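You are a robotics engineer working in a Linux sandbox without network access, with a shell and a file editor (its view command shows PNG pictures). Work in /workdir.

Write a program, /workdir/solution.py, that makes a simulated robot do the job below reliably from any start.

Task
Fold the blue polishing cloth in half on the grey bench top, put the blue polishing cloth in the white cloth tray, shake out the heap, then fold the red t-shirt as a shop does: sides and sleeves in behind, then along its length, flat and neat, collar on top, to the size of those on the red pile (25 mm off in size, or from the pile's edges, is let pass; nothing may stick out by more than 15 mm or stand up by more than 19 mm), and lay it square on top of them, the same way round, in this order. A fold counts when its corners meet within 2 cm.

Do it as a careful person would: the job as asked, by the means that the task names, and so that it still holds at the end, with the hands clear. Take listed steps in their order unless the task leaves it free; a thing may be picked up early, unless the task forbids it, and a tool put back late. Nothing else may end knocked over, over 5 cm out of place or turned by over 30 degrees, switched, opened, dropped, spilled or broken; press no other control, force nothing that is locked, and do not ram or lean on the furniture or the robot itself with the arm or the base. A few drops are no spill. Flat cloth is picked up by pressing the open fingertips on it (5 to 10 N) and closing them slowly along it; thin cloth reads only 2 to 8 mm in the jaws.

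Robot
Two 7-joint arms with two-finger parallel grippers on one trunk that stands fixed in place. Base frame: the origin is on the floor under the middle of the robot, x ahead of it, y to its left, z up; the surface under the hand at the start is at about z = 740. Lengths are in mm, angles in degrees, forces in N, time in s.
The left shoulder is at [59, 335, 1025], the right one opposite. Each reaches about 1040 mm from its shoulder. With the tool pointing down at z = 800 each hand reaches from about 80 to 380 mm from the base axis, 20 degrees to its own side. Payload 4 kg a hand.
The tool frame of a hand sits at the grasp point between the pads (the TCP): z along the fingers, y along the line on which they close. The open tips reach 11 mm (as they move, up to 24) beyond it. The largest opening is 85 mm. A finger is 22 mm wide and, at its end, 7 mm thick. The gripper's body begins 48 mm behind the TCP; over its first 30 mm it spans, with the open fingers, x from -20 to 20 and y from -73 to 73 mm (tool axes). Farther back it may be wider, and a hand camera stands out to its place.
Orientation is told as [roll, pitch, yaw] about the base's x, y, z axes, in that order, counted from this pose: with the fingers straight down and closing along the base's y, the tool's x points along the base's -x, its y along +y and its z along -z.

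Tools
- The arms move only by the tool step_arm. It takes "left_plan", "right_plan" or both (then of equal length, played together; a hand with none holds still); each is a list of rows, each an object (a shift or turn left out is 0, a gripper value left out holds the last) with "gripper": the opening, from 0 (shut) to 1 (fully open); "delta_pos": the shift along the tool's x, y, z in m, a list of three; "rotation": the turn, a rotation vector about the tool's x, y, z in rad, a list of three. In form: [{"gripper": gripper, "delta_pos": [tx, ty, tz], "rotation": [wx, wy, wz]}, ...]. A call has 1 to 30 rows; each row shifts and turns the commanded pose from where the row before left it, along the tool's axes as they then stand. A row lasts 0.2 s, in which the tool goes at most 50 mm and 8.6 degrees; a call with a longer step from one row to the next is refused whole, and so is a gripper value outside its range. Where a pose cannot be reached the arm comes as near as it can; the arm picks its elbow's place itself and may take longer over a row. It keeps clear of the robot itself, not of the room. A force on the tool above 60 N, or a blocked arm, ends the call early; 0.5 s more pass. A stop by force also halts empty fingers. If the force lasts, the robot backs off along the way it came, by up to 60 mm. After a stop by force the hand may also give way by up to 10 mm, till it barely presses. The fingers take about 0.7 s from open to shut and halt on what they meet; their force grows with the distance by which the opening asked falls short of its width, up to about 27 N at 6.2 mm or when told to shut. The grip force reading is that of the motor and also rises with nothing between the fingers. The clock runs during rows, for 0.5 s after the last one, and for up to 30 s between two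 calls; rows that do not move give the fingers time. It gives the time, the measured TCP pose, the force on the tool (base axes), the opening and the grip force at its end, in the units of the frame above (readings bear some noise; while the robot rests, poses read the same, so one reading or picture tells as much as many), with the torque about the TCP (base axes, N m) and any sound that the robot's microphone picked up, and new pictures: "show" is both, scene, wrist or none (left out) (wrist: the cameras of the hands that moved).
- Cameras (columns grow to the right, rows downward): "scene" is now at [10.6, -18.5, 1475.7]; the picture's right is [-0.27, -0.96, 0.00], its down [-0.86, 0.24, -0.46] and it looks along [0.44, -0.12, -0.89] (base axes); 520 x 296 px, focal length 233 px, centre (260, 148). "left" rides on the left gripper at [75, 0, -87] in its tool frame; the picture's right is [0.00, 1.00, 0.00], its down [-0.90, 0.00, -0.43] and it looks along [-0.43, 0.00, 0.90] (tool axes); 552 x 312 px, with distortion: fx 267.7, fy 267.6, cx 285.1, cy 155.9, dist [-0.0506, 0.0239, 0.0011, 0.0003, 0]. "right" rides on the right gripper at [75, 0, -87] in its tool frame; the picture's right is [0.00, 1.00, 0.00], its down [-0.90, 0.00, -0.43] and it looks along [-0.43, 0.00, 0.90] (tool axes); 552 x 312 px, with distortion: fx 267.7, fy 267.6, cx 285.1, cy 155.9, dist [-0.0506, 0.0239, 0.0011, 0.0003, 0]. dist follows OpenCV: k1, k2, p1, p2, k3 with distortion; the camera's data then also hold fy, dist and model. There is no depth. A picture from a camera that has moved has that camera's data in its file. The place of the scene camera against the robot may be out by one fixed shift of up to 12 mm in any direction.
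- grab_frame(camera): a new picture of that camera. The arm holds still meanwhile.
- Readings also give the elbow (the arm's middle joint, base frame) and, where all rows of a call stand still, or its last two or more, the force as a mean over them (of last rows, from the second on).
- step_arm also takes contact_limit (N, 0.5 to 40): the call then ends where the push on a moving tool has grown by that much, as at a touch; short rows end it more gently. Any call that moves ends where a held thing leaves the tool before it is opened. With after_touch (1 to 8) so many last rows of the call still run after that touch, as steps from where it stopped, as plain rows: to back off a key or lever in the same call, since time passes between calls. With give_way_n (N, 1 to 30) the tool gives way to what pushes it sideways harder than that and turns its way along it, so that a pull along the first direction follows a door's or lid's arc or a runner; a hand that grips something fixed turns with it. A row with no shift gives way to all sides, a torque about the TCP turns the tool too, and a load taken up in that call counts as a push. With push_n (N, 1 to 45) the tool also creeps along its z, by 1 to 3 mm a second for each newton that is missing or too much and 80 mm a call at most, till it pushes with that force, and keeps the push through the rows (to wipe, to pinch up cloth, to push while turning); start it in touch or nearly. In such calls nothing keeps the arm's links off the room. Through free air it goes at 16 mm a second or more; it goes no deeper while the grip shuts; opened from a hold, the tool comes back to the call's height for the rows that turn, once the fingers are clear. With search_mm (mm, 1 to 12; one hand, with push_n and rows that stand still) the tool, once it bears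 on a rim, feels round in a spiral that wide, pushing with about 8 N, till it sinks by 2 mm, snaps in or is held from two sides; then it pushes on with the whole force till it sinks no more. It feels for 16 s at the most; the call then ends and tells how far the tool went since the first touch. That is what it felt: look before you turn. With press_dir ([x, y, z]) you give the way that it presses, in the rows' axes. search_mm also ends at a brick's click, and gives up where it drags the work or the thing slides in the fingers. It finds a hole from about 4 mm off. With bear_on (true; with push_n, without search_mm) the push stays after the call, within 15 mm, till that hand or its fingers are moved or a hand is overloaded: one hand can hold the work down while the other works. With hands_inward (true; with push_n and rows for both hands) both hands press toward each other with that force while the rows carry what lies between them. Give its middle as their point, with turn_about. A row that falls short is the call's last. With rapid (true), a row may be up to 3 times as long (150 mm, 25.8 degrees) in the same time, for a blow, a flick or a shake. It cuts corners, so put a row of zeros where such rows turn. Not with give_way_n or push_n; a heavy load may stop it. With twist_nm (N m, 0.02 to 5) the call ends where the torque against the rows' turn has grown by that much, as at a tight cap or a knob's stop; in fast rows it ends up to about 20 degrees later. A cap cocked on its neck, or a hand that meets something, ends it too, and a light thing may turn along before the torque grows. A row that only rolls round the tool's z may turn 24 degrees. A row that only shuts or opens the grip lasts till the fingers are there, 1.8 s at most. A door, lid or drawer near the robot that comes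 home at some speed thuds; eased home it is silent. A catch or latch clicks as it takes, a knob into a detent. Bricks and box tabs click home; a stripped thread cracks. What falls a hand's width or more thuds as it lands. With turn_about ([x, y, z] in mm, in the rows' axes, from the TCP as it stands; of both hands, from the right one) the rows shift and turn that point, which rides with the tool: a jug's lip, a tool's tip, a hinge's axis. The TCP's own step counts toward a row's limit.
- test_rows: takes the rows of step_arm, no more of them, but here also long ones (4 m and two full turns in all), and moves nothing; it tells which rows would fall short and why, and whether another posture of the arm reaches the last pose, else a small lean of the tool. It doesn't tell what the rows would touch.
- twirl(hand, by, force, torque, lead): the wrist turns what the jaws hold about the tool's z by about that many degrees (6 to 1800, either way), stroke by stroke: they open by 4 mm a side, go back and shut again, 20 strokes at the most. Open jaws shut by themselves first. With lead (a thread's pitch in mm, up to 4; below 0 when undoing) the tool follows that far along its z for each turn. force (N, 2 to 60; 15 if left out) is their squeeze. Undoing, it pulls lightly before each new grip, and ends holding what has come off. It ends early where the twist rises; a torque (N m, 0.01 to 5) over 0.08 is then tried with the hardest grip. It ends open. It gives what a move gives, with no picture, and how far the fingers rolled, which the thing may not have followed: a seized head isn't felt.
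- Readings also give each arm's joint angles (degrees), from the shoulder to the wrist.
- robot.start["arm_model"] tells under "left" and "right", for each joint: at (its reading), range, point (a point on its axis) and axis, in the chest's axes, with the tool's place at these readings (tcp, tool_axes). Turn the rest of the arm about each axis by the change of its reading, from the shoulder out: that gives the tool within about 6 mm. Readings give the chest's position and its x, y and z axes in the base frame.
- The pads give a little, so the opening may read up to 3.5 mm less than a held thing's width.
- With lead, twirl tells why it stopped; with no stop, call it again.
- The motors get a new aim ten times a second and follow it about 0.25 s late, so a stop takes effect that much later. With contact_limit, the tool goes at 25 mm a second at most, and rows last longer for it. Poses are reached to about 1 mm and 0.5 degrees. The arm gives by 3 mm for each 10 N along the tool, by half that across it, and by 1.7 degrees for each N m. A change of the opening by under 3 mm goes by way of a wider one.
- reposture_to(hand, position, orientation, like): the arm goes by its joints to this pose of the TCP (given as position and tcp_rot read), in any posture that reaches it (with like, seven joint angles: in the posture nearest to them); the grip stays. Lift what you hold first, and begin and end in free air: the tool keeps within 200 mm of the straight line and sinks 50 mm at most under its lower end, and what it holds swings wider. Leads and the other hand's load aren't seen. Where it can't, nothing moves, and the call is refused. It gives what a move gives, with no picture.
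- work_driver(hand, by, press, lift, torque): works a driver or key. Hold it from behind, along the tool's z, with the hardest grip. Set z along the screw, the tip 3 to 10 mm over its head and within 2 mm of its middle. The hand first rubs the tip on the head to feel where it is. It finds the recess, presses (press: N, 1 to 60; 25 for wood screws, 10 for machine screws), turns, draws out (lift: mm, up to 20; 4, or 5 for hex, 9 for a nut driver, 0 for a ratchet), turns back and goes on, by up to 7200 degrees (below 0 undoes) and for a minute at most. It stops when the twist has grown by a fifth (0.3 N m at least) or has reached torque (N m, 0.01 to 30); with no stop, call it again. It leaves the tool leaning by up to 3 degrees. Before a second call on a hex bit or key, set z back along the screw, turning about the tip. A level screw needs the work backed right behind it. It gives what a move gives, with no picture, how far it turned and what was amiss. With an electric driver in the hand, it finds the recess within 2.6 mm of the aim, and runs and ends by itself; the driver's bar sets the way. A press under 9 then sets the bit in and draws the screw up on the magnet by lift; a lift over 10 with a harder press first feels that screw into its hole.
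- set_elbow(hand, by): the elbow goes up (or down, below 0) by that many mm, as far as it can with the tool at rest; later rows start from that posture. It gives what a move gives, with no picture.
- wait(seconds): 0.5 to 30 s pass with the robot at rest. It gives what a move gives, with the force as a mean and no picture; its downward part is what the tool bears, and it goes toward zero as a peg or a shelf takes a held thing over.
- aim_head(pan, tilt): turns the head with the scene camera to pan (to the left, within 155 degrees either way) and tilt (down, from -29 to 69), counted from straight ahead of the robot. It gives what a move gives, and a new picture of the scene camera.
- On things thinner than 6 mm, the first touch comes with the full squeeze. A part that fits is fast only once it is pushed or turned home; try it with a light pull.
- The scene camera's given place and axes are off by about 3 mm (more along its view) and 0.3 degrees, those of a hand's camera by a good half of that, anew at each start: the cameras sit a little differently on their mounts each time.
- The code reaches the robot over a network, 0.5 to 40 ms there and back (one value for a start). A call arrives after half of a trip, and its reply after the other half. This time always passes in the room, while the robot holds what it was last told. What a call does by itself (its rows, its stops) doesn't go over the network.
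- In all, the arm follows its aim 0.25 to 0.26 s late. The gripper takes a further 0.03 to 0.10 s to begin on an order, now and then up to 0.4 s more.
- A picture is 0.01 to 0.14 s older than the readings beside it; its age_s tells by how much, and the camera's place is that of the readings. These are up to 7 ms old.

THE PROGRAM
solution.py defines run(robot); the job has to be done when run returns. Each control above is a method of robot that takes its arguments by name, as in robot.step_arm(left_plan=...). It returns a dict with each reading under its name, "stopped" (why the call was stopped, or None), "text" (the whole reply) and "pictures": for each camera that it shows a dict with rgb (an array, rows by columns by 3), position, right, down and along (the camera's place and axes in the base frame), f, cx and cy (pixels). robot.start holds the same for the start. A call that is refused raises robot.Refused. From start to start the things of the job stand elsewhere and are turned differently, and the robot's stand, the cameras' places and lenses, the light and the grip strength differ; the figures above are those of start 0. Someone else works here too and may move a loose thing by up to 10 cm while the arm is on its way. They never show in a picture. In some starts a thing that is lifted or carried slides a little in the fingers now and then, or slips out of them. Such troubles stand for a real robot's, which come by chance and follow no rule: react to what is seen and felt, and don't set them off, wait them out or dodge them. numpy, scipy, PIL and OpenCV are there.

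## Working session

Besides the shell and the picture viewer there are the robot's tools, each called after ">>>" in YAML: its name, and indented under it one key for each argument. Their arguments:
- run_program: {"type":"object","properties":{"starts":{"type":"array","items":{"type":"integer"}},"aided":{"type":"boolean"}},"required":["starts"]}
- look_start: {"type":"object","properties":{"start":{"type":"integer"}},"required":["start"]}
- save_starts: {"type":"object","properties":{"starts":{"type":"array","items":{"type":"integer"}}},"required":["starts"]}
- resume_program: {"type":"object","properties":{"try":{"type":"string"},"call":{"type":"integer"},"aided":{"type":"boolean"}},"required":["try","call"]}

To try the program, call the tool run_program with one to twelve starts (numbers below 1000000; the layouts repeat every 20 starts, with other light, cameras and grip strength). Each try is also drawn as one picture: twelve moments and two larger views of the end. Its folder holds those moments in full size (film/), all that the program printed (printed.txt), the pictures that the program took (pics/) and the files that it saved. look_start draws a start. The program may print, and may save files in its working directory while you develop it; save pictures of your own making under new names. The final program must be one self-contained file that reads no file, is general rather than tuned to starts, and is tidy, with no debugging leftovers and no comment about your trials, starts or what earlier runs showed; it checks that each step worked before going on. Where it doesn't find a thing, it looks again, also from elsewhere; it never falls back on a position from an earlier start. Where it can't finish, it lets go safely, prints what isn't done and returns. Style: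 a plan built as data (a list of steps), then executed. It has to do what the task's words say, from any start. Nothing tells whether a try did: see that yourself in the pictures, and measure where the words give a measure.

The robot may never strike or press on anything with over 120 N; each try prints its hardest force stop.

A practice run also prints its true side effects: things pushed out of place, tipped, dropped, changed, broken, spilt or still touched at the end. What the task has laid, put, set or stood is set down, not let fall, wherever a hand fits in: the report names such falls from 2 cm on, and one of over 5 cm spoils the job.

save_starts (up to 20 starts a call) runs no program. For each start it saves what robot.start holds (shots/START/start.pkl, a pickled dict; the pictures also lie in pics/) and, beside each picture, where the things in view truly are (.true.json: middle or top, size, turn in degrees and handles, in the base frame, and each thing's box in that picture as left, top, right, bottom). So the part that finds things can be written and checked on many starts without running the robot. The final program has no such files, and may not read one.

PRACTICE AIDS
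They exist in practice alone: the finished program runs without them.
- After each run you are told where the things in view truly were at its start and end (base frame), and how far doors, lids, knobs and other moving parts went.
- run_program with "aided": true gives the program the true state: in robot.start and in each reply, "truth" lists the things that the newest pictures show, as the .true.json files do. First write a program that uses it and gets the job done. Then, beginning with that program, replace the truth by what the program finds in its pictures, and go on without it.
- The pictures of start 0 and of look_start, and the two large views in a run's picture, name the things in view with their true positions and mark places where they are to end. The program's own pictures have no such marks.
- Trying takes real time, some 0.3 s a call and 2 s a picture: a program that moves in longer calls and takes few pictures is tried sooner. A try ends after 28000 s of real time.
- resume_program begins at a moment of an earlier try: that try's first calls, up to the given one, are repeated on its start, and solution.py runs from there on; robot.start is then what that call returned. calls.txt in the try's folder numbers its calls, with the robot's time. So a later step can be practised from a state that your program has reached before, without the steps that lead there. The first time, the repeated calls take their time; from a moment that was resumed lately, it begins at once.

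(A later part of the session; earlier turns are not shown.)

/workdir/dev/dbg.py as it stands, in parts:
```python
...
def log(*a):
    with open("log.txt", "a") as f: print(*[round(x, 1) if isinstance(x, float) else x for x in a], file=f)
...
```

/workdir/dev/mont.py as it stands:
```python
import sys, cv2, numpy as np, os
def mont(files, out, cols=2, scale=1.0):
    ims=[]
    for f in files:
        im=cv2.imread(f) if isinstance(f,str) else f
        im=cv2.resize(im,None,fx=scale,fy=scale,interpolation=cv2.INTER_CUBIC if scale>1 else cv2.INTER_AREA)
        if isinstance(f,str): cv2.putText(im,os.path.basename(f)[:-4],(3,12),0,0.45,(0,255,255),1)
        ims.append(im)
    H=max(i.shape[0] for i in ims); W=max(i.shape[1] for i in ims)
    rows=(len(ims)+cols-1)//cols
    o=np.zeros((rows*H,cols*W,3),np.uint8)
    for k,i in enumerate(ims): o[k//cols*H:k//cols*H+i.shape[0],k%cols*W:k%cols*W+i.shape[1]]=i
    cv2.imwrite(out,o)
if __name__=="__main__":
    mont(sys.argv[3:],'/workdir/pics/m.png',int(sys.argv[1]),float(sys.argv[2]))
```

>>> run_program:
  starts: [0,1,2,3,4,5,6,7,8,9,10,11]
  aided: true

```text
start 0: the program crashed; ended at 62 s after 43 calls; force stops 0; side effects: none; picture: runs/007_start0/film.png
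truly, at the start (base frame, mm): blue polishing cloth middle [722.0, 288.0, 741.0], its own corners [[594.0, 419.0, 742.0], [589.0, 169.0, 741.0], [842.0, 162.0, 741.0], [846.0, 412.0, 741.0]], 100% lying open; grey bench top top [598.0, -165.0, 740.0], turned -90.0 degrees; white cloth tray top [427.0, 221.0, 744.0], turned -101.0 degrees; red t-shirt middle [462.0, -133.0, 784.0], its own corners (two of the hem, then the upper outer ends) [[368.0, -140.0, 743.0], [472.0, -114.0, 742.0], [381.0, -258.0, 752.0], [393.0, -73.0, 741.0]], the middle of its top edge [571.0, -164.0, 744.0], 12% lying open; white cloth tray middle [427.0, 221.0, 752.0], turned -101.0 degrees
truly, at the end (base frame, mm): blue polishing cloth middle [714.0, 288.0, 741.0], its own corners [[595.0, 425.0, 742.0], [575.0, 178.0, 741.0], [825.0, 156.0, 741.0], [845.0, 405.0, 741.0]], 100% lying open; white cloth tray top [427.0, 221.0, 744.0], turned -101.0 degrees; red t-shirt middle [462.0, -133.0, 784.0], its own corners (two of the hem, then the upper outer ends) [[368.0, -140.0, 743.0], [472.0, -114.0, 742.0], [381.0, -258.0, 752.0], [393.0, -73.0, 741.0]], the middle of its top edge [571.0, -164.0, 744.0], 12% lying open; white cloth tray middle [427.0, 221.0, 752.0], turned -101.0 degrees
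Traceback (most recent call last):
  File "solution.py", line 1011, in run
    step()
    ~~~~^^
  File "solution.py", line 797, in stow_cloth
    cloth = self.cloth
            ^^^^^^^^^^
AttributeError: 'ShirtJob' object has no attribute 'cloth'

start 1: the program ran to its end; ended at 395 s after 157 calls; force stops 1, the hardest at 60 N; side effects: sl tray was pushed out of place; picture: runs/007_start1/film.png
truly, at the start (base frame, mm): blue polishing cloth middle [722.0, 288.0, 741.0], its own corners [[594.0, 419.0, 742.0], [589.0, 169.0, 741.0], [842.0, 162.0, 741.0], [846.0, 412.0, 741.0]], 100% lying open; white cloth tray top [368.0, 218.0, 744.0], turned -76.0 degrees; red t-shirt middle [462.0, -133.0, 784.0], its own corners (two of the hem, then the upper outer ends) [[368.0, -140.0, 743.0], [472.0, -114.0, 742.0], [381.0, -258.0, 752.0], [393.0, -73.0, 741.0]], the middle of its top edge [571.0, -164.0, 744.0], 12% lying open; white cloth tray middle [368.0, 218.0, 752.0], turned -76.0 degrees
truly, at the end (base frame, mm): blue polishing cloth middle [968.0, 0.0, 752.0], its own corners [[969.0, 138.0, 741.0], [999.0, -103.0, 741.0], [999.0, -103.0, 742.0], [963.0, 125.0, 743.0]], 26% lying open; grey bench top top [598.0, -165.0, 740.0], turned -90.0 degrees; white cloth tray top [862.0, -568.0, 744.0], turned -90.0 degrees; red t-shirt middle [718.0, 31.0, 764.0], its own corners (two of the hem, then the upper outer ends) [[748.0, 223.0, 768.0], [766.0, -168.0, 791.0], [768.0, -193.0, 745.0], [702.0, 212.0, 741.0]], the middle of its top edge [770.0, 11.0, 742.0], 23% lying open; folded red t-shirt middle [495.0, -524.0, 777.0], turned -77.0 degrees; white cloth tray middle [862.0, -568.0, 752.0], turned -90.0 degrees

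start 2: the program ran to its end; ended at 427 s after 162 calls; force stops 1, the hardest at 60 N; side effects: sl tray was pushed out of place; picture: runs/007_start2/film.png
truly, at the start (base frame, mm): blue polishing cloth middle [722.0, 288.0, 741.0], its own corners [[594.0, 419.0, 742.0], [589.0, 169.0, 741.0], [842.0, 162.0, 741.0], [846.0, 412.0, 741.0]], 100% lying open; grey bench top top [598.0, -165.0, 740.0], turned -90.0 degrees; white cloth tray top [421.0, 247.0, 744.0], turned -107.0 degrees; red t-shirt middle [477.0, -154.0, 794.0], its own corners (two of the hem, then the upper outer ends) [[560.0, -193.0, 742.0], [535.0, -175.0, 742.0], [566.0, -105.0, 766.0], [555.0, -113.0, 741.0]], the middle of its top edge [448.0, -144.0, 827.0], 10% lying open; white cloth tray middle [421.0, 247.0, 752.0], turned -107.0 degrees
truly, at the end (base frame, mm): blue polishing cloth middle [959.0, 99.0, 750.0], its own corners [[956.0, 237.0, 741.0], [999.0, -5.0, 741.0], [999.0, -10.0, 743.0], [941.0, 227.0, 743.0]], 28% lying open; grey bench top top [598.0, -165.0, 740.0], turned -90.0 degrees; white cloth tray top [864.0, -568.0, 744.0], turned -90.0 degrees; red t-shirt middle [724.0, 45.0, 766.0], its own corners (two of the hem, then the upper outer ends) [[699.0, 289.0, 742.0], [774.0, -143.0, 743.0], [641.0, -179.0, 753.0], [751.0, 339.0, 744.0]], the middle of its top edge [787.0, -19.0, 767.0], 21% lying open; folded red t-shirt middle [521.0, -539.0, 777.0], turned -101.0 degrees; folded red t-shirt middle [517.0, -533.0, 758.0], turned -104.0 degrees; white cloth tray middle [864.0, -568.0, 752.0], turned -90.0 degrees; shirt board middle [520.0, -537.0, 744.0], turned -102.0 degrees

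start 3: the program ran to its end; ended at 330 s after 153 calls; force stops 1, the hardest at 60 N; side effects: sl tray was pushed out of place; picture: runs/007_start3/film.png
truly, at the start (base frame, mm): blue polishing cloth middle [722.0, 288.0, 741.0], its own corners [[594.0, 419.0, 742.0], [589.0, 170.0, 741.0], [842.0, 163.0, 741.0], [846.0, 412.0, 741.0]], 100% lying open; grey bench top top [598.0, -165.0, 740.0], turned -90.0 degrees; white cloth tray top [418.0, 247.0, 744.0], turned -80.0 degrees; red t-shirt middle [462.0, -132.0, 784.0], its own corners (two of the hem, then the upper outer ends) [[368.0, -140.0, 743.0], [472.0, -114.0, 742.0], [381.0, -258.0, 752.0], [393.0, -73.0, 741.0]], the middle of its top edge [571.0, -164.0, 744.0], 12% lying open; white cloth tray middle [418.0, 247.0, 752.0], turned -80.0 degrees
truly, at the end (base frame, mm): blue polishing cloth middle [964.0, 41.0, 748.0], its own corners [[991.0, 175.0, 741.0], [999.0, -73.0, 742.0], [999.0, -79.0, 744.0], [998.0, 148.0, 745.0]], 30% lying open; grey bench top top [598.0, -165.0, 740.0], turned -90.0 degrees; white cloth tray top [857.0, -570.0, 744.0], turned -90.0 degrees; red t-shirt middle [738.0, 13.0, 764.0], its own corners (two of the hem, then the upper outer ends) [[797.0, 169.0, 798.0], [696.0, -154.0, 756.0], [805.0, -193.0, 741.0], [750.0, 208.0, 741.0]], the middle of its top edge [638.0, -54.0, 744.0], 22% lying open

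start 4: the program ran to its end; ended at 416 s after 165 calls; force stops 1, the hardest at 60 N; side effects: sl tray was pushed out of place; picture: runs/007_start4/film.png
truly, at the start (base frame, mm): blue polishing cloth middle [722.0, 288.0, 741.0], its own corners [[594.0, 419.0, 742.0], [589.0, 169.0, 741.0], [842.0, 162.0, 741.0], [846.0, 412.0, 741.0]], 100% lying open; white cloth tray top [350.0, 286.0, 744.0], turned -81.0 degrees; red t-shirt middle [462.0, -157.0, 794.0], its own corners (two of the hem, then the upper outer ends) [[380.0, -118.0, 742.0], [405.0, -136.0, 742.0], [374.0, -205.0, 766.0], [385.0, -198.0, 741.0]], the middle of its top edge [492.0, -167.0, 827.0], 10% lying open; white cloth tray middle [350.0, 286.0, 752.0], turned -81.0 degrees
truly, at the end (base frame, mm): blue polishing cloth middle [970.0, -29.0, 752.0], its own corners [[985.0, 111.0, 749.0], [999.0, -127.0, 741.0], [998.0, -136.0, 742.0], [989.0, 97.0, 757.0]], 29% lying open; grey bench top top [598.0, -165.0, 740.0], turned -90.0 degrees; white cloth tray top [866.0, -570.0, 744.0], turned -90.0 degrees; red t-shirt middle [739.0, 23.0, 760.0], its own corners (two of the hem, then the upper outer ends) [[775.0, 214.0, 791.0], [592.0, -152.0, 752.0], [744.0, -195.0, 741.0], [789.0, 263.0, 741.0]], the middle of its top edge [744.0, -18.0, 742.0], 28% lying open

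start 5: the program ran to its end; ended at 400 s after 164 calls; force stops 0; side effects: sl tray was pushed out of place; picture: runs/007_start5/film.png
truly, at the start (base frame, mm): blue polishing cloth middle [722.0, 288.0, 741.0], its own corners [[594.0, 419.0, 742.0], [589.0, 169.0, 741.0], [842.0, 162.0, 741.0], [846.0, 412.0, 741.0]], 100% lying open; grey bench top top [598.0, -165.0, 740.0], turned -90.0 degrees; white cloth tray top [354.0, 212.0, 744.0], turned -93.0 degrees; red t-shirt middle [462.0, -133.0, 784.0], its own corners (two of the hem, then the upper outer ends) [[368.0, -140.0, 743.0], [472.0, -114.0, 742.0], [381.0, -258.0, 752.0], [393.0, -73.0, 741.0]], the middle of its top edge [571.0, -164.0, 744.0], 12% lying open; white cloth tray middle [354.0, 212.0, 752.0], turned -93.0 degrees
truly, at the end (base frame, mm): blue polishing cloth middle [965.0, 87.0, 748.0], its own corners [[998.0, 218.0, 741.0], [999.0, -31.0, 741.0], [999.0, -33.0, 743.0], [995.0, 212.0, 743.0]], 29% lying open; grey bench top top [598.0, -165.0, 740.0], turned -90.0 degrees; white cloth tray top [860.0, -569.0, 744.0], turned -90.0 degrees; red t-shirt middle [550.0, 3.0, 749.0], its own corners (two of the hem, then the upper outer ends) [[255.0, 207.0, 790.0], [310.0, -167.0, 748.0], [718.0, -190.0, 744.0], [698.0, 212.0, 746.0]], the middle of its top edge [797.0, -23.0, 742.0], 72% lying open

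start 6: the program crashed; ended at 119 s after 49 calls; force stops 0; side effects: none; picture: runs/007_start6/film.png
truly, at the start (base frame, mm): blue polishing cloth middle [722.0, 288.0, 741.0], its own corners [[594.0, 419.0, 742.0], [589.0, 169.0, 741.0], [842.0, 162.0, 741.0], [846.0, 412.0, 741.0]], 100% lying open; grey bench top top [598.0, -165.0, 740.0], turned -90.0 degrees; white cloth tray top [439.0, 267.0, 744.0], turned -94.0 degrees; red t-shirt middle [478.0, -178.0, 784.0], its own corners (two of the hem, then the upper outer ends) [[572.0, -170.0, 743.0], [468.0, -196.0, 742.0], [559.0, -53.0, 752.0], [547.0, -237.0, 741.0]], the middle of its top edge [369.0, -146.0, 744.0], 12% lying open; white cloth tray middle [439.0, 267.0, 752.0], turned -94.0 degrees
truly, at the end (base frame, mm): blue polishing cloth middle [729.0, 284.0, 741.0], its own corners [[609.0, 418.0, 742.0], [602.0, 168.0, 741.0], [839.0, 155.0, 741.0], [854.0, 403.0, 741.0]], 100% lying open; white cloth tray top [439.0, 267.0, 744.0], turned -94.0 degrees; red t-shirt middle [478.0, -178.0, 784.0], its own corners (two of the hem, then the upper outer ends) [[572.0, -170.0, 743.0], [468.0, -196.0, 742.0], [559.0, -53.0, 752.0], [547.0, -237.0, 741.0]], the middle of its top edge [369.0, -146.0, 744.0], 12% lying open; white cloth tray middle [439.0, 267.0, 752.0], turned -94.0 degrees
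Traceback (most recent call last):
  File "solution.py", line 1011, in run
    step()
    ~~~~^^
  File "solution.py", line 797, in stow_cloth
    cloth = self.cloth
            ^^^^^^^^^^
AttributeError: 'ShirtJob' object has no attribute 'cloth'

start 7: the program ran to its end; ended at 285 s after 144 calls; force stops 1, the hardest at 60 N; side effects: none; picture: runs/007_start7/film.png
truly, at the start (base frame, mm): blue polishing cloth middle [722.0, 288.0, 741.0], its own corners [[594.0, 419.0, 742.0], [589.0, 169.0, 741.0], [842.0, 162.0, 741.0], [846.0, 412.0, 741.0]], 100% lying open; grey bench top top [598.0, -165.0, 740.0], turned -90.0 degrees; white cloth tray top [414.0, 218.0, 744.0], turned -70.0 degrees; red t-shirt middle [478.0, -178.0, 784.0], its own corners (two of the hem, then the upper outer ends) [[572.0, -170.0, 743.0], [468.0, -196.0, 742.0], [559.0, -53.0, 752.0], [547.0, -237.0, 741.0]], the middle of its top edge [369.0, -146.0, 744.0], 12% lying open; white cloth tray middle [414.0, 218.0, 752.0], turned -70.0 degrees
truly, at the end (base frame, mm): blue polishing cloth middle [385.0, 203.0, 750.0], its own corners [[489.0, 294.0, 761.0], [424.0, 109.0, 749.0], [424.0, 113.0, 756.0], [353.0, 315.0, 747.0]], 52% lying open; grey bench top top [598.0, -165.0, 740.0], turned -90.0 degrees; white cloth tray top [414.0, 218.0, 744.0], turned -70.0 degrees; red t-shirt middle [712.0, 24.0, 765.0], its own corners (two of the hem, then the upper outer ends) [[767.0, 377.0, 743.0], [742.0, 356.0, 778.0], [750.0, -172.0, 758.0], [662.0, -103.0, 746.0]], the middle of its top edge [687.0, -263.0, 761.0], 23% lying open; white cloth tray middle [414.0, 218.0, 752.0], turned -70.0 degrees; folded red t-shirt middle [480.0,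 -545.0, 777.0], turned -111.0 degrees; folded red t-shirt middle [476.0, -537.0, 758.0], turned -114.0 degrees; shirt board middle [479.0, -542.0, 744.0], turned -112.0 degrees

start 8: the program ran to its end; ended at 342 s after 156 calls; force stops 1, the hardest at 60 N; side effects: sl tray was pushed out of place; picture: runs/007_start8/film.png
truly, at the start (base frame, mm): blue polishing cloth middle [722.0, 288.0, 741.0], its own corners [[594.0, 419.0, 742.0], [589.0, 170.0, 741.0], [842.0, 163.0, 741.0], [846.0, 412.0, 741.0]], 100% lying open; grey bench top top [598.0, -165.0, 740.0], turned -90.0 degrees; white cloth tray top [349.0, 229.0, 744.0], turned -94.0 degrees; red t-shirt middle [478.0, -153.0, 794.0], its own corners (two of the hem, then the upper outer ends) [[560.0, -192.0, 742.0], [535.0, -175.0, 742.0], [566.0, -105.0, 766.0], [555.0, -112.0, 741.0]], the middle of its top edge [448.0, -144.0, 827.0], 10% lying open; white cloth tray middle [349.0, 229.0, 752.0], turned -94.0 degrees
truly, at the end (base frame, mm): blue polishing cloth middle [873.0, -565.0, 749.0], its own corners [[909.0, -424.0, 745.0], [955.0, -669.0, 745.0], [907.0, -691.0, 745.0], [910.0, -444.0, 747.0]], 52% lying open; grey bench top top [598.0, -165.0, 740.0], turned -90.0 degrees; white cloth tray top [858.0, -571.0, 744.0], turned -90.0 degrees; red t-shirt middle [720.0, 82.0, 762.0], its own corners (two of the hem, then the upper outer ends) [[756.0, 285.0, 788.0], [743.0, -135.0, 808.0], [679.0, -145.0, 741.0], [777.0, 330.0, 744.0]], the middle of its top edge [797.0, 67.0, 742.0], 23% lying open

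start 9: the program ran to its end; ended at 383 s after 196 calls; force stops 1, the hardest at 60 N; side effects: sl tray was pushed out of place; picture: runs/007_start9/film.png
truly, at the start (base frame, mm): blue polishing cloth middle [722.0, 288.0, 741.0], its own corners [[594.0, 419.0, 742.0], [589.0, 169.0, 741.0], [842.0, 162.0, 741.0], [846.0, 412.0, 741.0]], 100% lying open; grey bench top top [598.0, -165.0, 740.0], turned -90.0 degrees; white cloth tray top [411.0, 205.0, 744.0], turned -113.0 degrees; red t-shirt middle [462.0, -133.0, 784.0], its own corners (two of the hem, then the upper outer ends) [[368.0, -140.0, 743.0], [472.0, -114.0, 742.0], [381.0, -258.0, 752.0], [393.0, -73.0, 741.0]], the middle of its top edge [571.0, -164.0, 744.0], 12% lying open; white cloth tray middle [411.0, 205.0, 752.0], turned -113.0 degrees
truly, at the end (base frame, mm): blue polishing cloth middle [884.0, -577.0, 748.0], its own corners [[925.0, -417.0, 745.0], [977.0, -654.0, 778.0], [876.0, -692.0, 746.0], [954.0, -502.0, 748.0]], 57% lying open; grey bench top top [598.0, -165.0, 740.0], turned -90.0 degrees; white cloth tray top [867.0, -567.0, 744.0], turned -90.0 degrees; red t-shirt middle [740.0, 40.0, 766.0], its own corners (two of the hem, then the upper outer ends) [[763.0, 207.0, 782.0], [700.0, -153.0, 748.0], [743.0, -161.0, 741.0], [781.0, 259.0, 741.0]], the middle of its top edge [746.0, 17.0, 742.0], 21% lying open

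start 10: the program ran to its end; ended at 280 s after 134 calls; force stops 1, the hardest at 60 N; side effects: sl tray was pushed out of place; picture: runs/007_start10/film.png
truly, at the start (base frame, mm): blue polishing cloth middle [722.0, 288.0, 741.0], its own corners [[594.0, 419.0, 742.0], [589.0, 169.0, 741.0], [842.0, 162.0, 741.0], [846.0, 412.0, 741.0]], 100% lying open; white cloth tray top [400.0, 196.0, 744.0], turned -70.0 degrees; red t-shirt middle [462.0, -157.0, 794.0], its own corners (two of the hem, then the upper outer ends) [[380.0, -118.0, 742.0], [405.0, -136.0, 742.0], [374.0, -205.0, 766.0], [385.0, -198.0, 741.0]], the middle of its top edge [492.0, -167.0, 827.0], 10% lying open; white cloth tray middle [400.0, 196.0, 752.0], turned -70.0 degrees
truly, at the end (base frame, mm): blue polishing cloth middle [861.0, -573.0, 747.0], its own corners [[920.0, -442.0, 745.0], [916.0, -692.0, 745.0], [907.0, -701.0, 747.0], [917.0, -453.0, 747.0]], 51% lying open; grey bench top top [598.0, -165.0, 740.0], turned -90.0 degrees; white cloth tray top [861.0, -569.0, 744.0], turned -90.0 degrees; red t-shirt middle [714.0, 71.0, 765.0], its own corners (two of the hem, then the upper outer ends) [[722.0, -210.0, 777.0], [655.0, -248.0, 757.0], [734.0, 127.0, 741.0], [718.0, 348.0, 762.0]], the middle of its top edge [694.0, 304.0, 741.0], 25% lying open; white cloth tray middle [861.0, -569.0, 752.0], turned -90.0 degrees

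start 11: the program ran to its end; ended at 310 s after 147 calls; force stops 1, the hardest at 60 N; side effects: none; picture: runs/007_start11/film.png
truly, at the start (base frame, mm): blue polishing cloth middle [722.0, 288.0, 741.0], its own corners [[594.0, 419.0, 742.0], [589.0, 169.0, 741.0], [842.0, 162.0, 741.0], [846.0, 412.0, 741.0]], 100% lying open; white cloth tray top [369.0, 262.0, 744.0], turned -89.0 degrees; red t-shirt middle [462.0, -133.0, 784.0], its own corners (two of the hem, then the upper outer ends) [[368.0, -140.0, 743.0], [472.0, -114.0, 742.0], [381.0, -258.0, 752.0], [393.0, -73.0, 741.0]], the middle of its top edge [571.0, -164.0, 744.0], 12% lying open; white cloth tray middle [369.0, 262.0, 752.0], turned -89.0 degrees
truly, at the end (base frame, mm): blue polishing cloth middle [345.0, 249.0, 751.0], its own corners [[466.0, 269.0, 765.0], [329.0, 158.0, 761.0], [334.0, 161.0, 769.0], [344.0, 369.0, 747.0]], 49% lying open; grey bench top top [598.0, -165.0, 740.0], turned -90.0 degrees; white cloth tray top [369.0, 261.0, 744.0], turned -89.0 degrees; red t-shirt middle [719.0, 115.0, 765.0], its own corners (two of the hem, then the upper outer ends) [[751.0, -233.0, 771.0], [735.0, -218.0, 742.0], [672.0, 239.0, 741.0], [736.0, 308.0, 786.0]], the middle of its top edge [676.0, 373.0, 741.0], 24% lying open; white cloth tray middle [369.0, 261.0, 752.0], turned -89.0 degrees
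```

```bash
cd /workdir; for n in 0 1 2 3 4 5 6 7 8 9 10 11; do echo "== $n $(grep '^\[' runs/007_start$n/log.txt | tail -1 | cut -c1-20) $(head -1 runs/007_start$n/log.txt | tr -d "' ")"; grep -E 'RESULT|^width' runs/007_start$n/log.txt | sed 's/RESULT //' | cut -c1-110 | tr '\n' ';'; echo; done
```

```text
== 0 [43 96s t=61.5] let_ Tbluegap[-252,7,1][-253,7,0]c[722,288,741]top743.0
FAILED fold_cloth the left hand holds nothing;FAILED fold_cloth the left hand holds nothing;
== 1 [157 1686s t=394.9]  Tbluegap[-252,7,1][-253,7,0]c[722,288,741]top743.0
FAILED stow_cloth the left hand holds nothing;FAILED stow_cloth the cloth is no longer where it was seen;length 0 714.5;length 1 720.2;width 764.5;apex [ 432. -155.   -4.];width 539.3;width 411.2;FAILED shake_out the robot stopped (stopped in row 5 (right hand): the force on the tool passed its limit at 6;
== 2 [162 2010s t=427.4]  Tbluegap[-252,7,1][-253,7,0]c[722,288,741]top743.0
FAILED stow_cloth the right hand holds nothing;FAILED stow_cloth the cloth is no longer where it was seen;length 0 642.2;length 1 607.6;length 2 585.5;length 3 643.0;width 733.3;apex [348. -13.  -4.];width 568.1;FAILED shake_out the robot stopped (stopped in row 5 (right hand): the force on the tool passed its limit at 6;
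== 3 [153 1659s t=329.9]  Tbluegap[-252,7,1][-253,7,0]c[722,288,741]top743.0
FAILED stow_cloth the right hand holds nothing;FAILED stow_cloth the cloth is no longer where it was seen;length 0 682.7;length 1 694.0;width 755.4;apex [ 412. -177.   -4.];width 531.3;width 353.6;FAILED shake_out the robot stopped (stopped in row 5 (right hand): the force on the tool passed its limit at 6;
== 4 [165 1927s t=416.2]  Tbluegap[-252,7,1][-253,7,0]c[722,288,741]top743.0
FAILED stow_cloth the cloth is no longer where it was seen;FAILED stow_cloth the cloth is no longer where it was seen;FAILED shake_out the robot stopped (stopped in row 3 (left hand): the held thing left the tool; the commanded ;length 0 610.4;length 1 709.7;width 736.1;apex [ 428. -155.   -4.];width 519.7;width 376.3;FAILED shake_out the robot stopped (stopped in row 5 (right hand): the force on the tool passed its limit at 6;
== 5 [161 1675s t=400.4]  Tbluegap[-252,7,1][-253,7,0]c[722,288,741]top743.0
FAILED stow_cloth the left hand holds nothing;FAILED stow_cloth the left hand holds nothing;length 0 698.5;length 1 699.3;width 758.7;apex [ 428. -173.   -4.];width 548.4;width 385.1;
== 6 [49 121s t=119.3] le Tbluegap[-252,7,1][-253,7,0]c[722,288,741]top743.0
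FAILED fold_cloth the left hand holds nothing;FAILED fold_cloth the left hand holds nothing;
== 7 [144 1377s t=284.8]  Tbluegap[-252,7,1][-253,7,0]c[722,288,741]top743.0
FAILED park_tray the tray is not to be seen;FAILED park_tray the tray is not to be seen;length 0 652.1;length 1 712.4;width 757.3;apex [412.   1.  -4.];width 588.7;FAILED shake_out the robot stopped (stopped in row 5 (right hand): the force on the tool passed its limit at 6;
== 8 [156 1720s t=341.6]  Tbluegap[-252,7,1][-253,7,0]c[722,288,741]top743.0
length 0 693.8;length 1 682.3;length 2 631.7;length 3 674.6;width 740.3;apex [273.  81.  -3.];width 408.0;FAILED shake_out the robot stopped (stopped in row 5 (right hand): the force on the tool passed its limit at 6;
== 9 [196 1659s t=383.0]  Tbluegap[-252,7,1][-253,7,0]c[722,288,741]top743.0
FAILED fold_cloth the robot stopped (stopped in row 3 (left hand): the held thing left the tool; the commanded;FAILED park_tray the tray is not to be seen;FAILED park_tray the tray is not to be seen;length 0 722.9;length 1 714.0;width 766.4;apex [ 428. -153.   -4.];width 543.0;width 381.7;FAILED shake_out the robot stopped (stopped in row 5 (right hand): the force on the tool passed its limit at 6;
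== 10 [134 1350s t=279.6]  Tbluegap[-252,7,1][-253,7,0]c[722,288,741]top743.0
length 0 692.8;length 1 693.4;width 725.6;apex [368. -13.  -4.];width 555.0;FAILED shake_out the robot stopped (stopped in row 5 (right hand): the force on the tool passed its limit at 6;
== 11 [147 1225s t=309.6]  Tbluegap[-252,7,1][-253,7,0]c[722,288,741]top743.0
FAILED park_tray the tray is not to be seen;FAILED park_tray the tray is not to be seen;length 0 737.7;length 1 729.7;width 789.4;apex [404.  -9.  -4.];width 599.8;FAILED shake_out the robot stopped (stopped in row 5 (right hand): the force on the tool passed its limit at 6;
```

View /workdir/runs/007_start5/film.png

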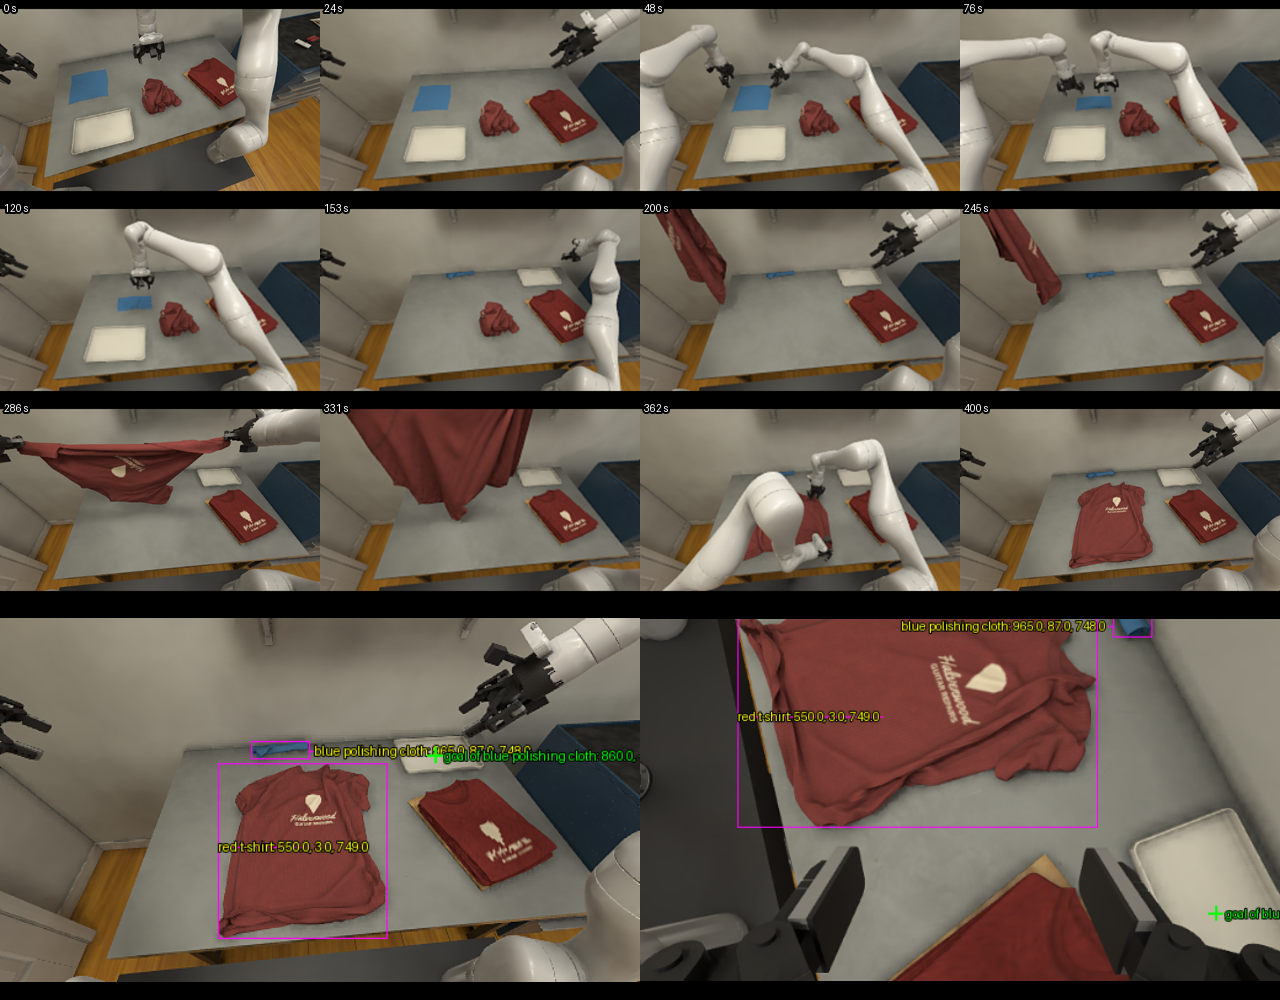

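```bash
cd /workdir && for n in 1 7 10; do grep -B4 -A2 'passed its limit' runs/007_start$n/log.txt | grep -v RESULT | head -6 | cut -c1-330; done; grep -A40 'v1[0-9][0-9]_shirt' runs/007_start5/log.txt | tail -62 | cut -c1-250
```

```text
   T shirt [[538,213,1430],[536,-167,1446],[497,-169,922],[429,253,936]] neck [498,42,814] top 1450.0 open 0.1
[152 1618s t=386.6] throw/carry 8 | l [501,229,1437] F[-0.5,-3.1,-1.0] o4.0 j[29,-14,9,75,9,57,-6] | r [504,-192,1439] F[-0.4,2.3,-0.7] o2.7 j[37,-13,12,74,9,56,-7]
   T shirt [[537,209,1430],[539,-165,1444],[497,-180,919],[445,263,934]] neck [502,44,812] top 1448.0 open 0.1
[154 1633s t=388.7] throw/carry 5 | l [738,228,1306] F[0.4,-2.9,-0.5] o4.0 j[21,13,17,74,-12,31,9] | r [735,-193,1333] F[1.1,2.3,-1.9] o2.7 j[28,14,23,71,-16,34,11] 
    ! stopped in row 5 (right hand): the force on the tool passed its limit at 60 N (the readings are from after the stop); the commanded pose is now the measured one
   T shirt [[776,211,1299],[761,-164,1334],[730,-146,812],[648,284,817]] neck [766,9,742] top 1341.0 open 0.1
   T shirt [[465,384,1051],[525,373,1422],[569,-183,1320],[469,-95,850]] neck [507,-266,1185] top 1433.0 open 0.2
[139 1300s t=277.4] throw/carry 8 | l [503,368,1429] F[-0.7,-1.8,-1.7] o2.8 j[-10,-15,-3,78,-1,55,1] | r [503,-225,1426] F[0.1,1.9,-0.5] o2.6 j[19,-14,3,78,3,54,-2]
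   T shirt [[494,387,1050],[523,371,1423],[552,-183,1315],[497,-95,847]] neck [516,-264,1185] top 1434.0 open 0.1
[141 1317s t=279.1] throw/carry 5 | l [746,370,1320] F[0.7,-1.7,-2.4] o2.8 j[-6,14,-4,69,4,36,-3] | r [731,-225,1339] F[-5.8,1.4,-1.5] o2.6 j[14,12,7,70,-5,34,4] 
    ! stopped in row 5 (right hand): the force on the tool passed its limit at 60 N (the readings are from after the stop); the commanded pose is now the measured one
   T shirt [[734,381,939],[766,372,1314],[778,-190,1230],[776,-103,761]] neck [752,-265,1100] top 1337.0 open 0.1
   T shirt [[509,-206,1419],[542,175,1343],[468,174,861],[518,357,1407]] neck [448,297,1042] top 1444.0 open 0.1
[129 1280s t=272.2] throw/carry 8 | l [502,352,1427] F[0.4,-1.6,-0.3] o3.1 j[6,-15,4,78,6,55,-5] | r [503,-208,1427] F[0.1,1.3,-1.0] o5.3 j[-3,-14,-11,77,-9,54,6]
   T shirt [[508,-205,1420],[544,174,1341],[486,189,856],[518,354,1407]] neck [486,312,1035] top 1445.0 open 0.1
[131 1300s t=274.0] throw/carry 5 | l [742,354,1313] F[2.1,-0.9,-3.5] o3.1 j[4,13,8,72,-4,34,3] | r [733,-203,1332] F[0.5,3.0,-2.9] o4.8 j[0,14,-15,70,11,33,-7] 
    ! stopped in row 5 (right hand): the force on the tool passed its limit at 60 N (the readings are from after the stop); the commanded pose is now the measured one
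   T shirt [[739,-201,1324],[678,-128,969],[739,128,745],[758,356,1292]] neck [719,301,920] top 1345.0 open 0.1
   see v121_shirt [558,79,744] -2.1 392 649
RESULT apex [ 428. -173.   -4.]
[122 1176s t=304.6] begin/reposture reposture_to | r [356,-294,901] F[-0.5,-0.8,0.1] o84.9 j[4,11,-3,125,1,44,0]
[123 1182s t=310.8] begin/reposture reposture_to | l [762,-70,895] F[0.3,0.3,-0.2] o85.2 j[30,58,0,48,0,45,0]
[124 1182s t=311.5] pinch/begin 1 | l [762,-70,895] F[-0.3,-0.7,-0.3] o85.2 j[29,58,0,48,0,45,0] | r [355,-293,901] F[-0.3,-0.7,0.8] o84.9 j[5,11,-3,125,1,44,-1]
   plan cost 30.5
[125 1191s t=313.2] throw/pinch 6 | l [791,-87,766] F[0.8,-0.3,1.4] o44.0 j[30,72,0,40,0,39,0] | r [355,-294,765] F[-0.1,1.4,8.1] o44.6 j[6,32,0,134,1,13,0]
   T shirt [[369,-301,765],[555,-25,750],[382,451,753],[803,-79,745]] neck [684,271,742] top 769.0 open 0.7
[126 1198s t=313.9] throw/pinch 1 | l [792,-87,766] F[-0.6,0.2,4.1] o44.0 j[30,72,0,40,0,39,0] | r [355,-294,765] F[0.1,0.1,8.1] o44.6 j[6,32,0,134,1,13,0]
[127 1205s t=314.6] throw/pinch 1 | l [792,-87,766] F[-0.5,0.6,4.6] o44.7 j[30,72,0,40,0,39,0] | r [355,-294,765] F[0.4,-0.3,7.1] o44.6 j[6,32,0,134,1,13,0]
[128 1211s t=315.4] throw/pinch 1 | l [792,-87,766] F[-1.8,0.4,6.8] o44.7 j[30,72,0,40,0,38,0] | r [355,-294,765] F[-0.5,-0.6,7.2] o44.6 j[6,32,0,134,1,13,0]
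[129 1251s t=319.6] throw/pinch 8 | l [791,-87,768] F[-0.9,-1.7,6.0] o2.4 j[30,72,0,41,0,38,0] | r [356,-294,767] F[-0.3,1.2,7.9] o4.2 j[7,32,0,134,1,14,0]
   T shirt [[359,-295,773],[555,-27,750],[374,442,753],[789,-86,748]] neck [684,271,742] top 774.0 open 0.7
[130 1298s t=324.4] throw/carry 21 | l [502,298,1428] F[0.1,-0.4,-0.3] o2.4 j[11,-15,4,78,3,55,-2] | r [502,-148,1426] F[-0.9,-0.3,-0.7] o4.2 j[14,-11,-6,76,-4,53,2]
   T shirt [[499,-151,1433],[536,-152,1042],[482,114,749],[511,298,1410]] neck [479,331,1032] top 1442.0 open 0.1
[131 1322s t=327.7] shake_out/throw 20 | l [502,353,1428] F[-0.4,-3.8,-0.4] o2.4 j[7,-16,5,78,6,55,-5] | r [502,-205,1426] F[0.0,3.3,-0.7] o4.2 j[10,-13,-3,77,-2,54,1] 
    ! stopped in row 14 (right hand): the force on the tool changed by as much as was asked; the commanded pose now lies on the row's line, as far along as the tool got
   T shirt [[499,-207,1432],[541,-136,1050],[494,113,782],[510,354,1410]] neck [470,289,1051] top 1441.0 open 0.1
width 548.4
[132 1334s t=329.2] shake/carry 5 | l [503,355,1429] F[0.6,-3.5,-0.5] o2.4 j[7,-15,5,78,6,55,-4] | r [501,-204,1431] F[0.7,2.0,-1.2] o4.2 j[10,-13,-4,76,-2,55,1]
   T shirt [[498,-207,1437],[508,-131,1051],[469,139,788],[512,356,1411]] neck [450,268,1053] top 1446.0 open 0.1
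[133 1348s t=331.4] throw/carry 8 | l [503,349,1428] F[0.6,-2.6,-0.3] o2.4 j[7,-16,5,78,6,55,-4] | r [502,-204,1429] F[-1.3,2.0,-1.1] o4.2 j[10,-13,-4,77,-2,53,2]
   T shirt [[499,-206,1435],[540,-142,1048],[493,116,777],[511,350,1410]] neck [483,280,1045] top 1444.0 open 0.1
[135 1364s t=333.0] throw/carry 5 | l [743,349,1294] F[-1.2,-3.6,0.4] o2.4 j[5,13,8,77,-5,28,4] | r [740,-205,1301] F[-2.2,3.2,1.8] o4.2 j[8,14,-3,74,2,28,-2]
   T shirt [[737,-206,1307],[799,-139,921],[712,120,747],[752,350,1276]] neck [759,279,918] top 1317.0 open 0.2
   T shirt [[737,-206,1308],[796,-139,922],[712,120,747],[751,350,1277]] neck [755,277,919] top 1317.0 open 0.2
[137 1403s t=336.5] throw/carry 15 | l [297,352,773] F[-0.1,-1.9,-0.3] o2.4 j[0,30,6,140,-10,16,11] | r [306,-196,772] F[0.7,1.4,1.8] o4.2 j[25,30,-5,138,14,10,-14]
   T shirt [[310,-195,778],[622,-131,745],[708,119,743],[284,352,757]] neck [604,303,742] top 786.0 open 0.7
[138 1425s t=339.2] throw/release 9 | l [286,364,921] F[-0.1,0.3,-0.1] o44.3 j[4,3,12,130,0,52,4] | r [290,-211,919] F[0.2,0.2,-0.2] o43.8 j[13,4,-15,130,2,46,-1]
   T shirt [[312,-216,765],[620,-131,745],[708,119,743],[264,335,760]] neck [604,303,742] top 785.0 open 0.7
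[139 1429s t=343.2] overview/begin 13 | l [495,500,1180] F[0.3,-0.6,-0.6] o85.1 j[-32,27,21,58,-43,112,111] | r [492,-356,1173] F[0.1,-0.2,-0.2] o85.2 j[-18,14,15,79,-40,95,101]
[140 1430s t=343.9] overview/begin 1 | l [494,500,1180] F[0.2,0.1,0.1] o85.1 j[-32,27,21,58,-43,112,111] | r [492,-356,1173] F[-0.5,0.1,-0.2] o85.2 j[-18,14,15,79,-40,95,101]
   see v143_shirt [512,48,744] -4.9 441 543
[144 1441s t=353.4] begin/reposture reposture_to | l [271,-129,880] F[0.3,-0.3,-0.8] o85.1 j[65,29,0,138,1,-34,0]
[145 1445s t=359.2] begin/reposture reposture_to | r [658,-168,901] F[-0.1,1.0,0.1] o85.2 j[15,49,1,57,-1,74,0]
[146 1445s t=359.9] pinch/begin 1 | l [270,-128,880] F[0.3,0.6,-0.5] o85.1 j[66,29,1,138,-1,-35,0] | r [657,-168,901] F[-0.8,0.2,0.5] o85.2 j[15,49,1,58,-1,74,0]
   plan cost 36.7
[147 1451s t=361.7] throw/pinch 6 | l [293,-175,767] F[-0.3,0.7,4.2] o44.1 j[66,52,0,129,0,-49,0] | r [657,-168,766] F[-0.9,-0.3,6.5] o43.8 j[15,58,0,66,-1,56,1]
   T shirt [[318,-207,767],[621,-131,744],[708,119,743],[264,335,760]] neck [604,303,742] top 785.0 open 0.7
[148 1456s t=362.4] throw/pinch 1 | l [293,-176,767] F[-0.6,1.4,5.8] o44.1 j[66,52,0,129,-1,-50,0] | r [657,-168,766] F[-1.4,-1.5,6.4] o43.8 j[15,58,0,66,-1,56,1]
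[149 1515s t=371.0] throw/pinch 8 | l [293,-174,768] F[2.4,0.7,4.7] o6.6 j[65,52,0,130,0,-50,0] | r [658,-166,768] F[-1.9,0.6,8.0] o3.9 j[16,58,1,65,0,57,0]
   T shirt [[322,-207,768],[626,-144,743],[708,119,743],[265,334,760]] neck [604,303,742] top 785.0 open 0.7
[150 1545s t=375.5] throw/carry 20 | l [499,193,1440] F[-0.3,-1.0,-1.3] o4.1 j[40,-13,14,75,11,57,-7] | r [502,-151,1436] F[0.1,0.4,-1.4] o3.9 j[16,-10,-4,73,-3,55,2]
   T shirt [[539,193,1446],[531,-120,1396],[523,-109,970],[549,243,906]] neck [525,-24,821] top 1457.0 open 0.1
[151 1558s t=377.7] shake_out/throw 20 | l [499,221,1438] F[0.4,-4.1,-1.0] o4.1 j[37,-15,13,76,13,57,-10] | r [501,-180,1438] F[0.4,2.9,-1.1] o3.9 j[14,-12,-3,74,-2,56,1] 
    ! stopped in row 8 (right hand): the force on the tool changed by as much as was asked; the commanded pose now lies on the row's line, as far along as the tool got
   T shirt [[540,224,1445],[534,-150,1400],[517,-183,965],[541,232,904]] neck [508,-32,827] top 1456.0 open 0.1
width 385.1
[152 1569s t=379.3] shake/carry 5 | l [499,217,1436] F[-0.2,-2.2,0.5] o4.1 j[35,-14,11,76,13,56,-10] | r [501,-178,1436] F[0.2,2.1,-0.9] o3.9 j[13,-12,-4,74,-1,56,0]
   T shirt [[541,220,1443],[534,-148,1397],[490,-173,964],[531,231,900]] neck [475,-34,823] top 1453.0 open 0.1
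[153 1581s t=381.4] throw/carry 8 | l [503,217,1437] F[-0.6,-2.3,-0.4] o4.1 j[35,-14,12,75,12,57,-8] | r [504,-179,1436] F[-0.5,2.8,0.3] o3.9 j[14,-11,-4,74,-2,56,1]
   T shirt [[545,219,1444],[536,-149,1397],[536,-190,960],[542,229,901]] neck [504,-32,823] top 1455.0 open 0.1
[155 1595s t=383.1] throw/carry 5 | l [739,217,1302] F[-1.4,-2.2,1.1] o4.1 j[29,14,28,74,-18,32,13] | r [740,-176,1311] F[-1.5,1.8,3.6] o3.9 j[12,15,-2,71,3,31,-2]
   T shirt [[781,222,1309],[771,-154,1275],[790,-188,828],[811,262,782]] neck [798,-42,742] top 1320.0 open 0.2
[157 1626s t=386.6] throw/carry 15 | l [300,213,774] F[1.2,-5.8,3.7] o3.6 j[33,29,9,139,-18,13,18] | r [304,-177,772] F[1.4,5.6,2.9] o3.9 j[30,30,-4,138,15,9,-15]
   T shirt [[335,210,751],[319,-170,742],[718,-190,744],[698,212,746]] neck [797,-23,742] top 785.0 open 0.7
[158 1663s t=390.6] throw/release 9 | l [287,228,921] F[0.3,-1.4,-0.2] o43.9 j[43,3,20,130,-1,48,3] | r [290,-188,920] F[-0.5,-0.1,-0.2] o43.6 j[18,5,-15,129,3,45,-2]
   T shirt [[255,208,790],[310,-167,748],[718,-190,744],[698,212,746]] neck [797,-23,742] top 792.0 open 0.7
[159 1671s t=396.3] begin/reposture reposture_to | l [494,498,1177] F[-0.2,-0.1,-0.4] o43.9 j[-51,28,-17,58,-28,104,100]
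[160 1674s t=399.2] overview/begin 12 | r [492,-359,1174] F[-0.1,-0.2,0.1] o85.7 j[-17,14,17,78,-40,96,102]
[161 1675s t=400.4] overview/begin 1 | l [494,497,1177] F[-0.5,-0.7,0.0] o84.7 j[-51,28,-17,58,-28,104,101] | r [492,-354,1172] F[-0.2,-0.3,0.5] o85.7 j[-17,14,16,79,-40,96,102]
   see v164_shirt [527,9,744] -2.4 587 435
```

```bash
cd /workdir && cat > dev/views.py <<'E'
import sys,glob,cv2,numpy as np
from mont import mont
run,what,last,scale=sys.argv[1],sys.argv[2],sys.argv[3],float(sys.argv[4])
a,b=[int(x) if x else None for x in last.split(':')]
rows=[]
crop={'shirt':(slice(10,430),slice(0,460))}.get(what,(slice(None),slice(None)))
for n in sys.argv[5:]:
    fs=sorted(glob.glob(f'/workdir/runs/{run}_start{n}*/v*_{what}.jpg'))[a:b]
    r=[]
    for f in fs:
        im=cv2.resize(cv2.imread(f)[crop],None,fx=scale,fy=scale,interpolation=cv2.INTER_AREA); cv2.putText(im,n+' '+f.split('/')[-1][:4],(3,12),0,0.4,(0,255,255),1); r.append(im)
    rows.append(r)
m=max(map(len,rows)); z=np.zeros_like([r for r in rows if r][0][0])
per=max(1,1400//(m*z.shape[1]))
mont(sum([r+[z]*(m-len(r)) for r in rows],[]),'/workdir/pics/m.png',m*per)
E
cd dev; python views.py 007 shirt -4: 0.37 1 2 3 4 5 7 8 9 10 11
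```

```text
(no output)
```

View /workdir/pics/m.png

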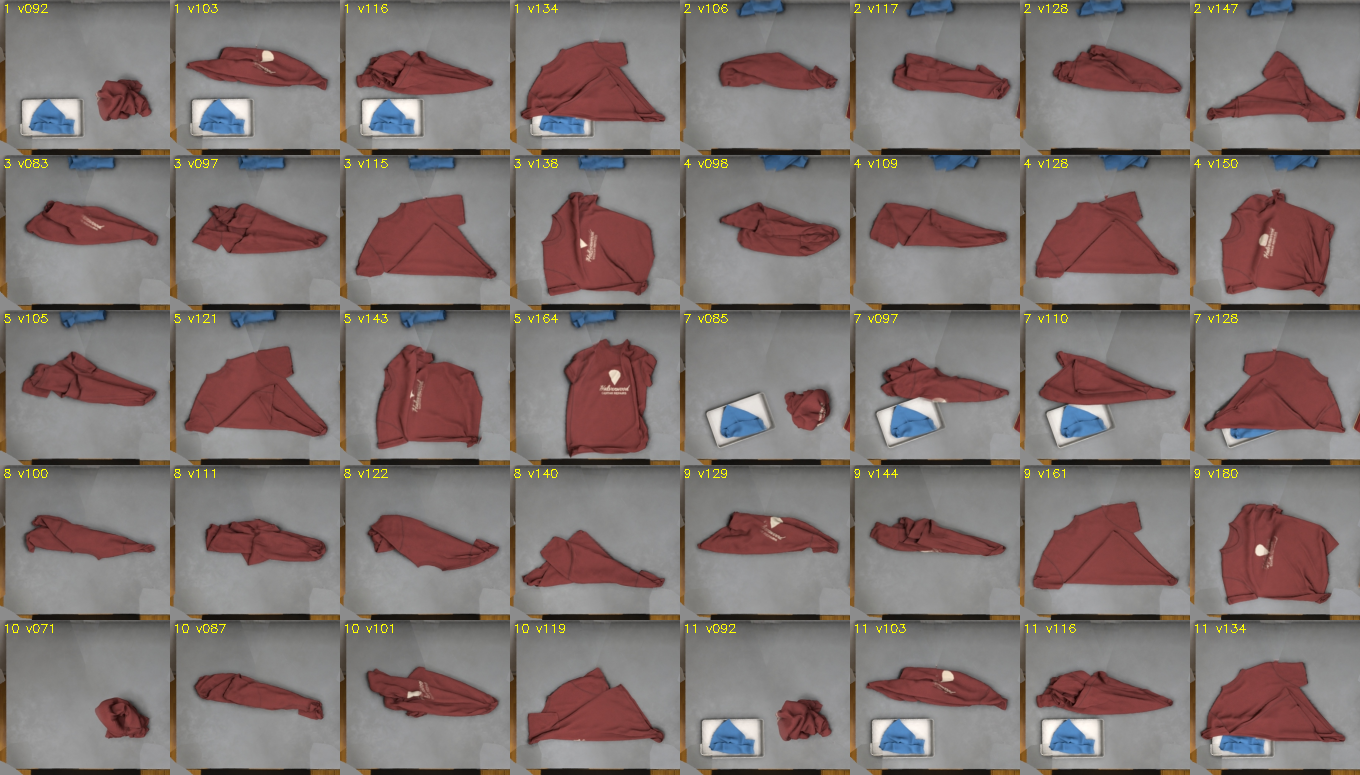

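```bash
cd /workdir && sed -i 's/_start{n}\*/_start{n}/' dev/views.py && cat > dev/tv.py <<'E'
"""top views with the true corners: tv.py scale cols run:start:view ..."""
import sys,re,cv2,glob,numpy as np
from mont import mont
def truth(d,v):
    last=None
    for l in open(d+'/log.txt'):
        if ' T shirt' in l: last=l
        if 'see '+v in l: break
    if not last: return []
    m=re.match(r'.*shirt (\S+) neck (\S+)',last); return eval(m[1])+[eval(m[2])]
def px(p): return (538-p[1])/2,(1026-p[0])/2
if __name__=='__main__':
    s=float(sys.argv[1]); ims=[]
    for a in sys.argv[3:]:
        run,n,v=a.split(':'); d=glob.glob(f'/workdir/runs/{run}_start{n}')[0]
        f=sorted(glob.glob(d+'/v*_shirt.jpg'))[int(v)] if v[0]!='v' else glob.glob(f'{d}/{v}_*.jpg')[0]; v=f.split('/')[-1][:-4]
        im=cv2.resize(cv2.imread(f)[:430,:460],None,fx=s,fy=s,interpolation=cv2.INTER_CUBIC if s>1 else cv2.INTER_AREA)
        for p,t in zip(truth(d,v),'hHSsN'):
            q=tuple(int(x*s) for x in px(p)); cv2.circle(im,q,2,(0,255,0),-1); cv2.putText(im,t,(q[0]+3,q[1]),0,0.4,(0,255,0),1)
        cv2.putText(im,n+' '+v[:4],(3,12),0,0.4,(0,255,255),1); ims.append(im)
    mont(ims,'/workdir/pics/m.png',int(sys.argv[2]))
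E
cd dev; python tv.py 1 3 007:5:v121 007:9:v161 007:7:v128 007:11:v134 007:10:v119 007:5:v164; ls ../runs/004_start0/pics | grep -v true | tail -12
```

```text
028_scene.json
028_scene.png
029_left.json
029_left.png
029_scene.json
029_scene.png
030_left.json
030_left.png
031_left.json
031_left.png
034_scene.json
034_scene.png
```

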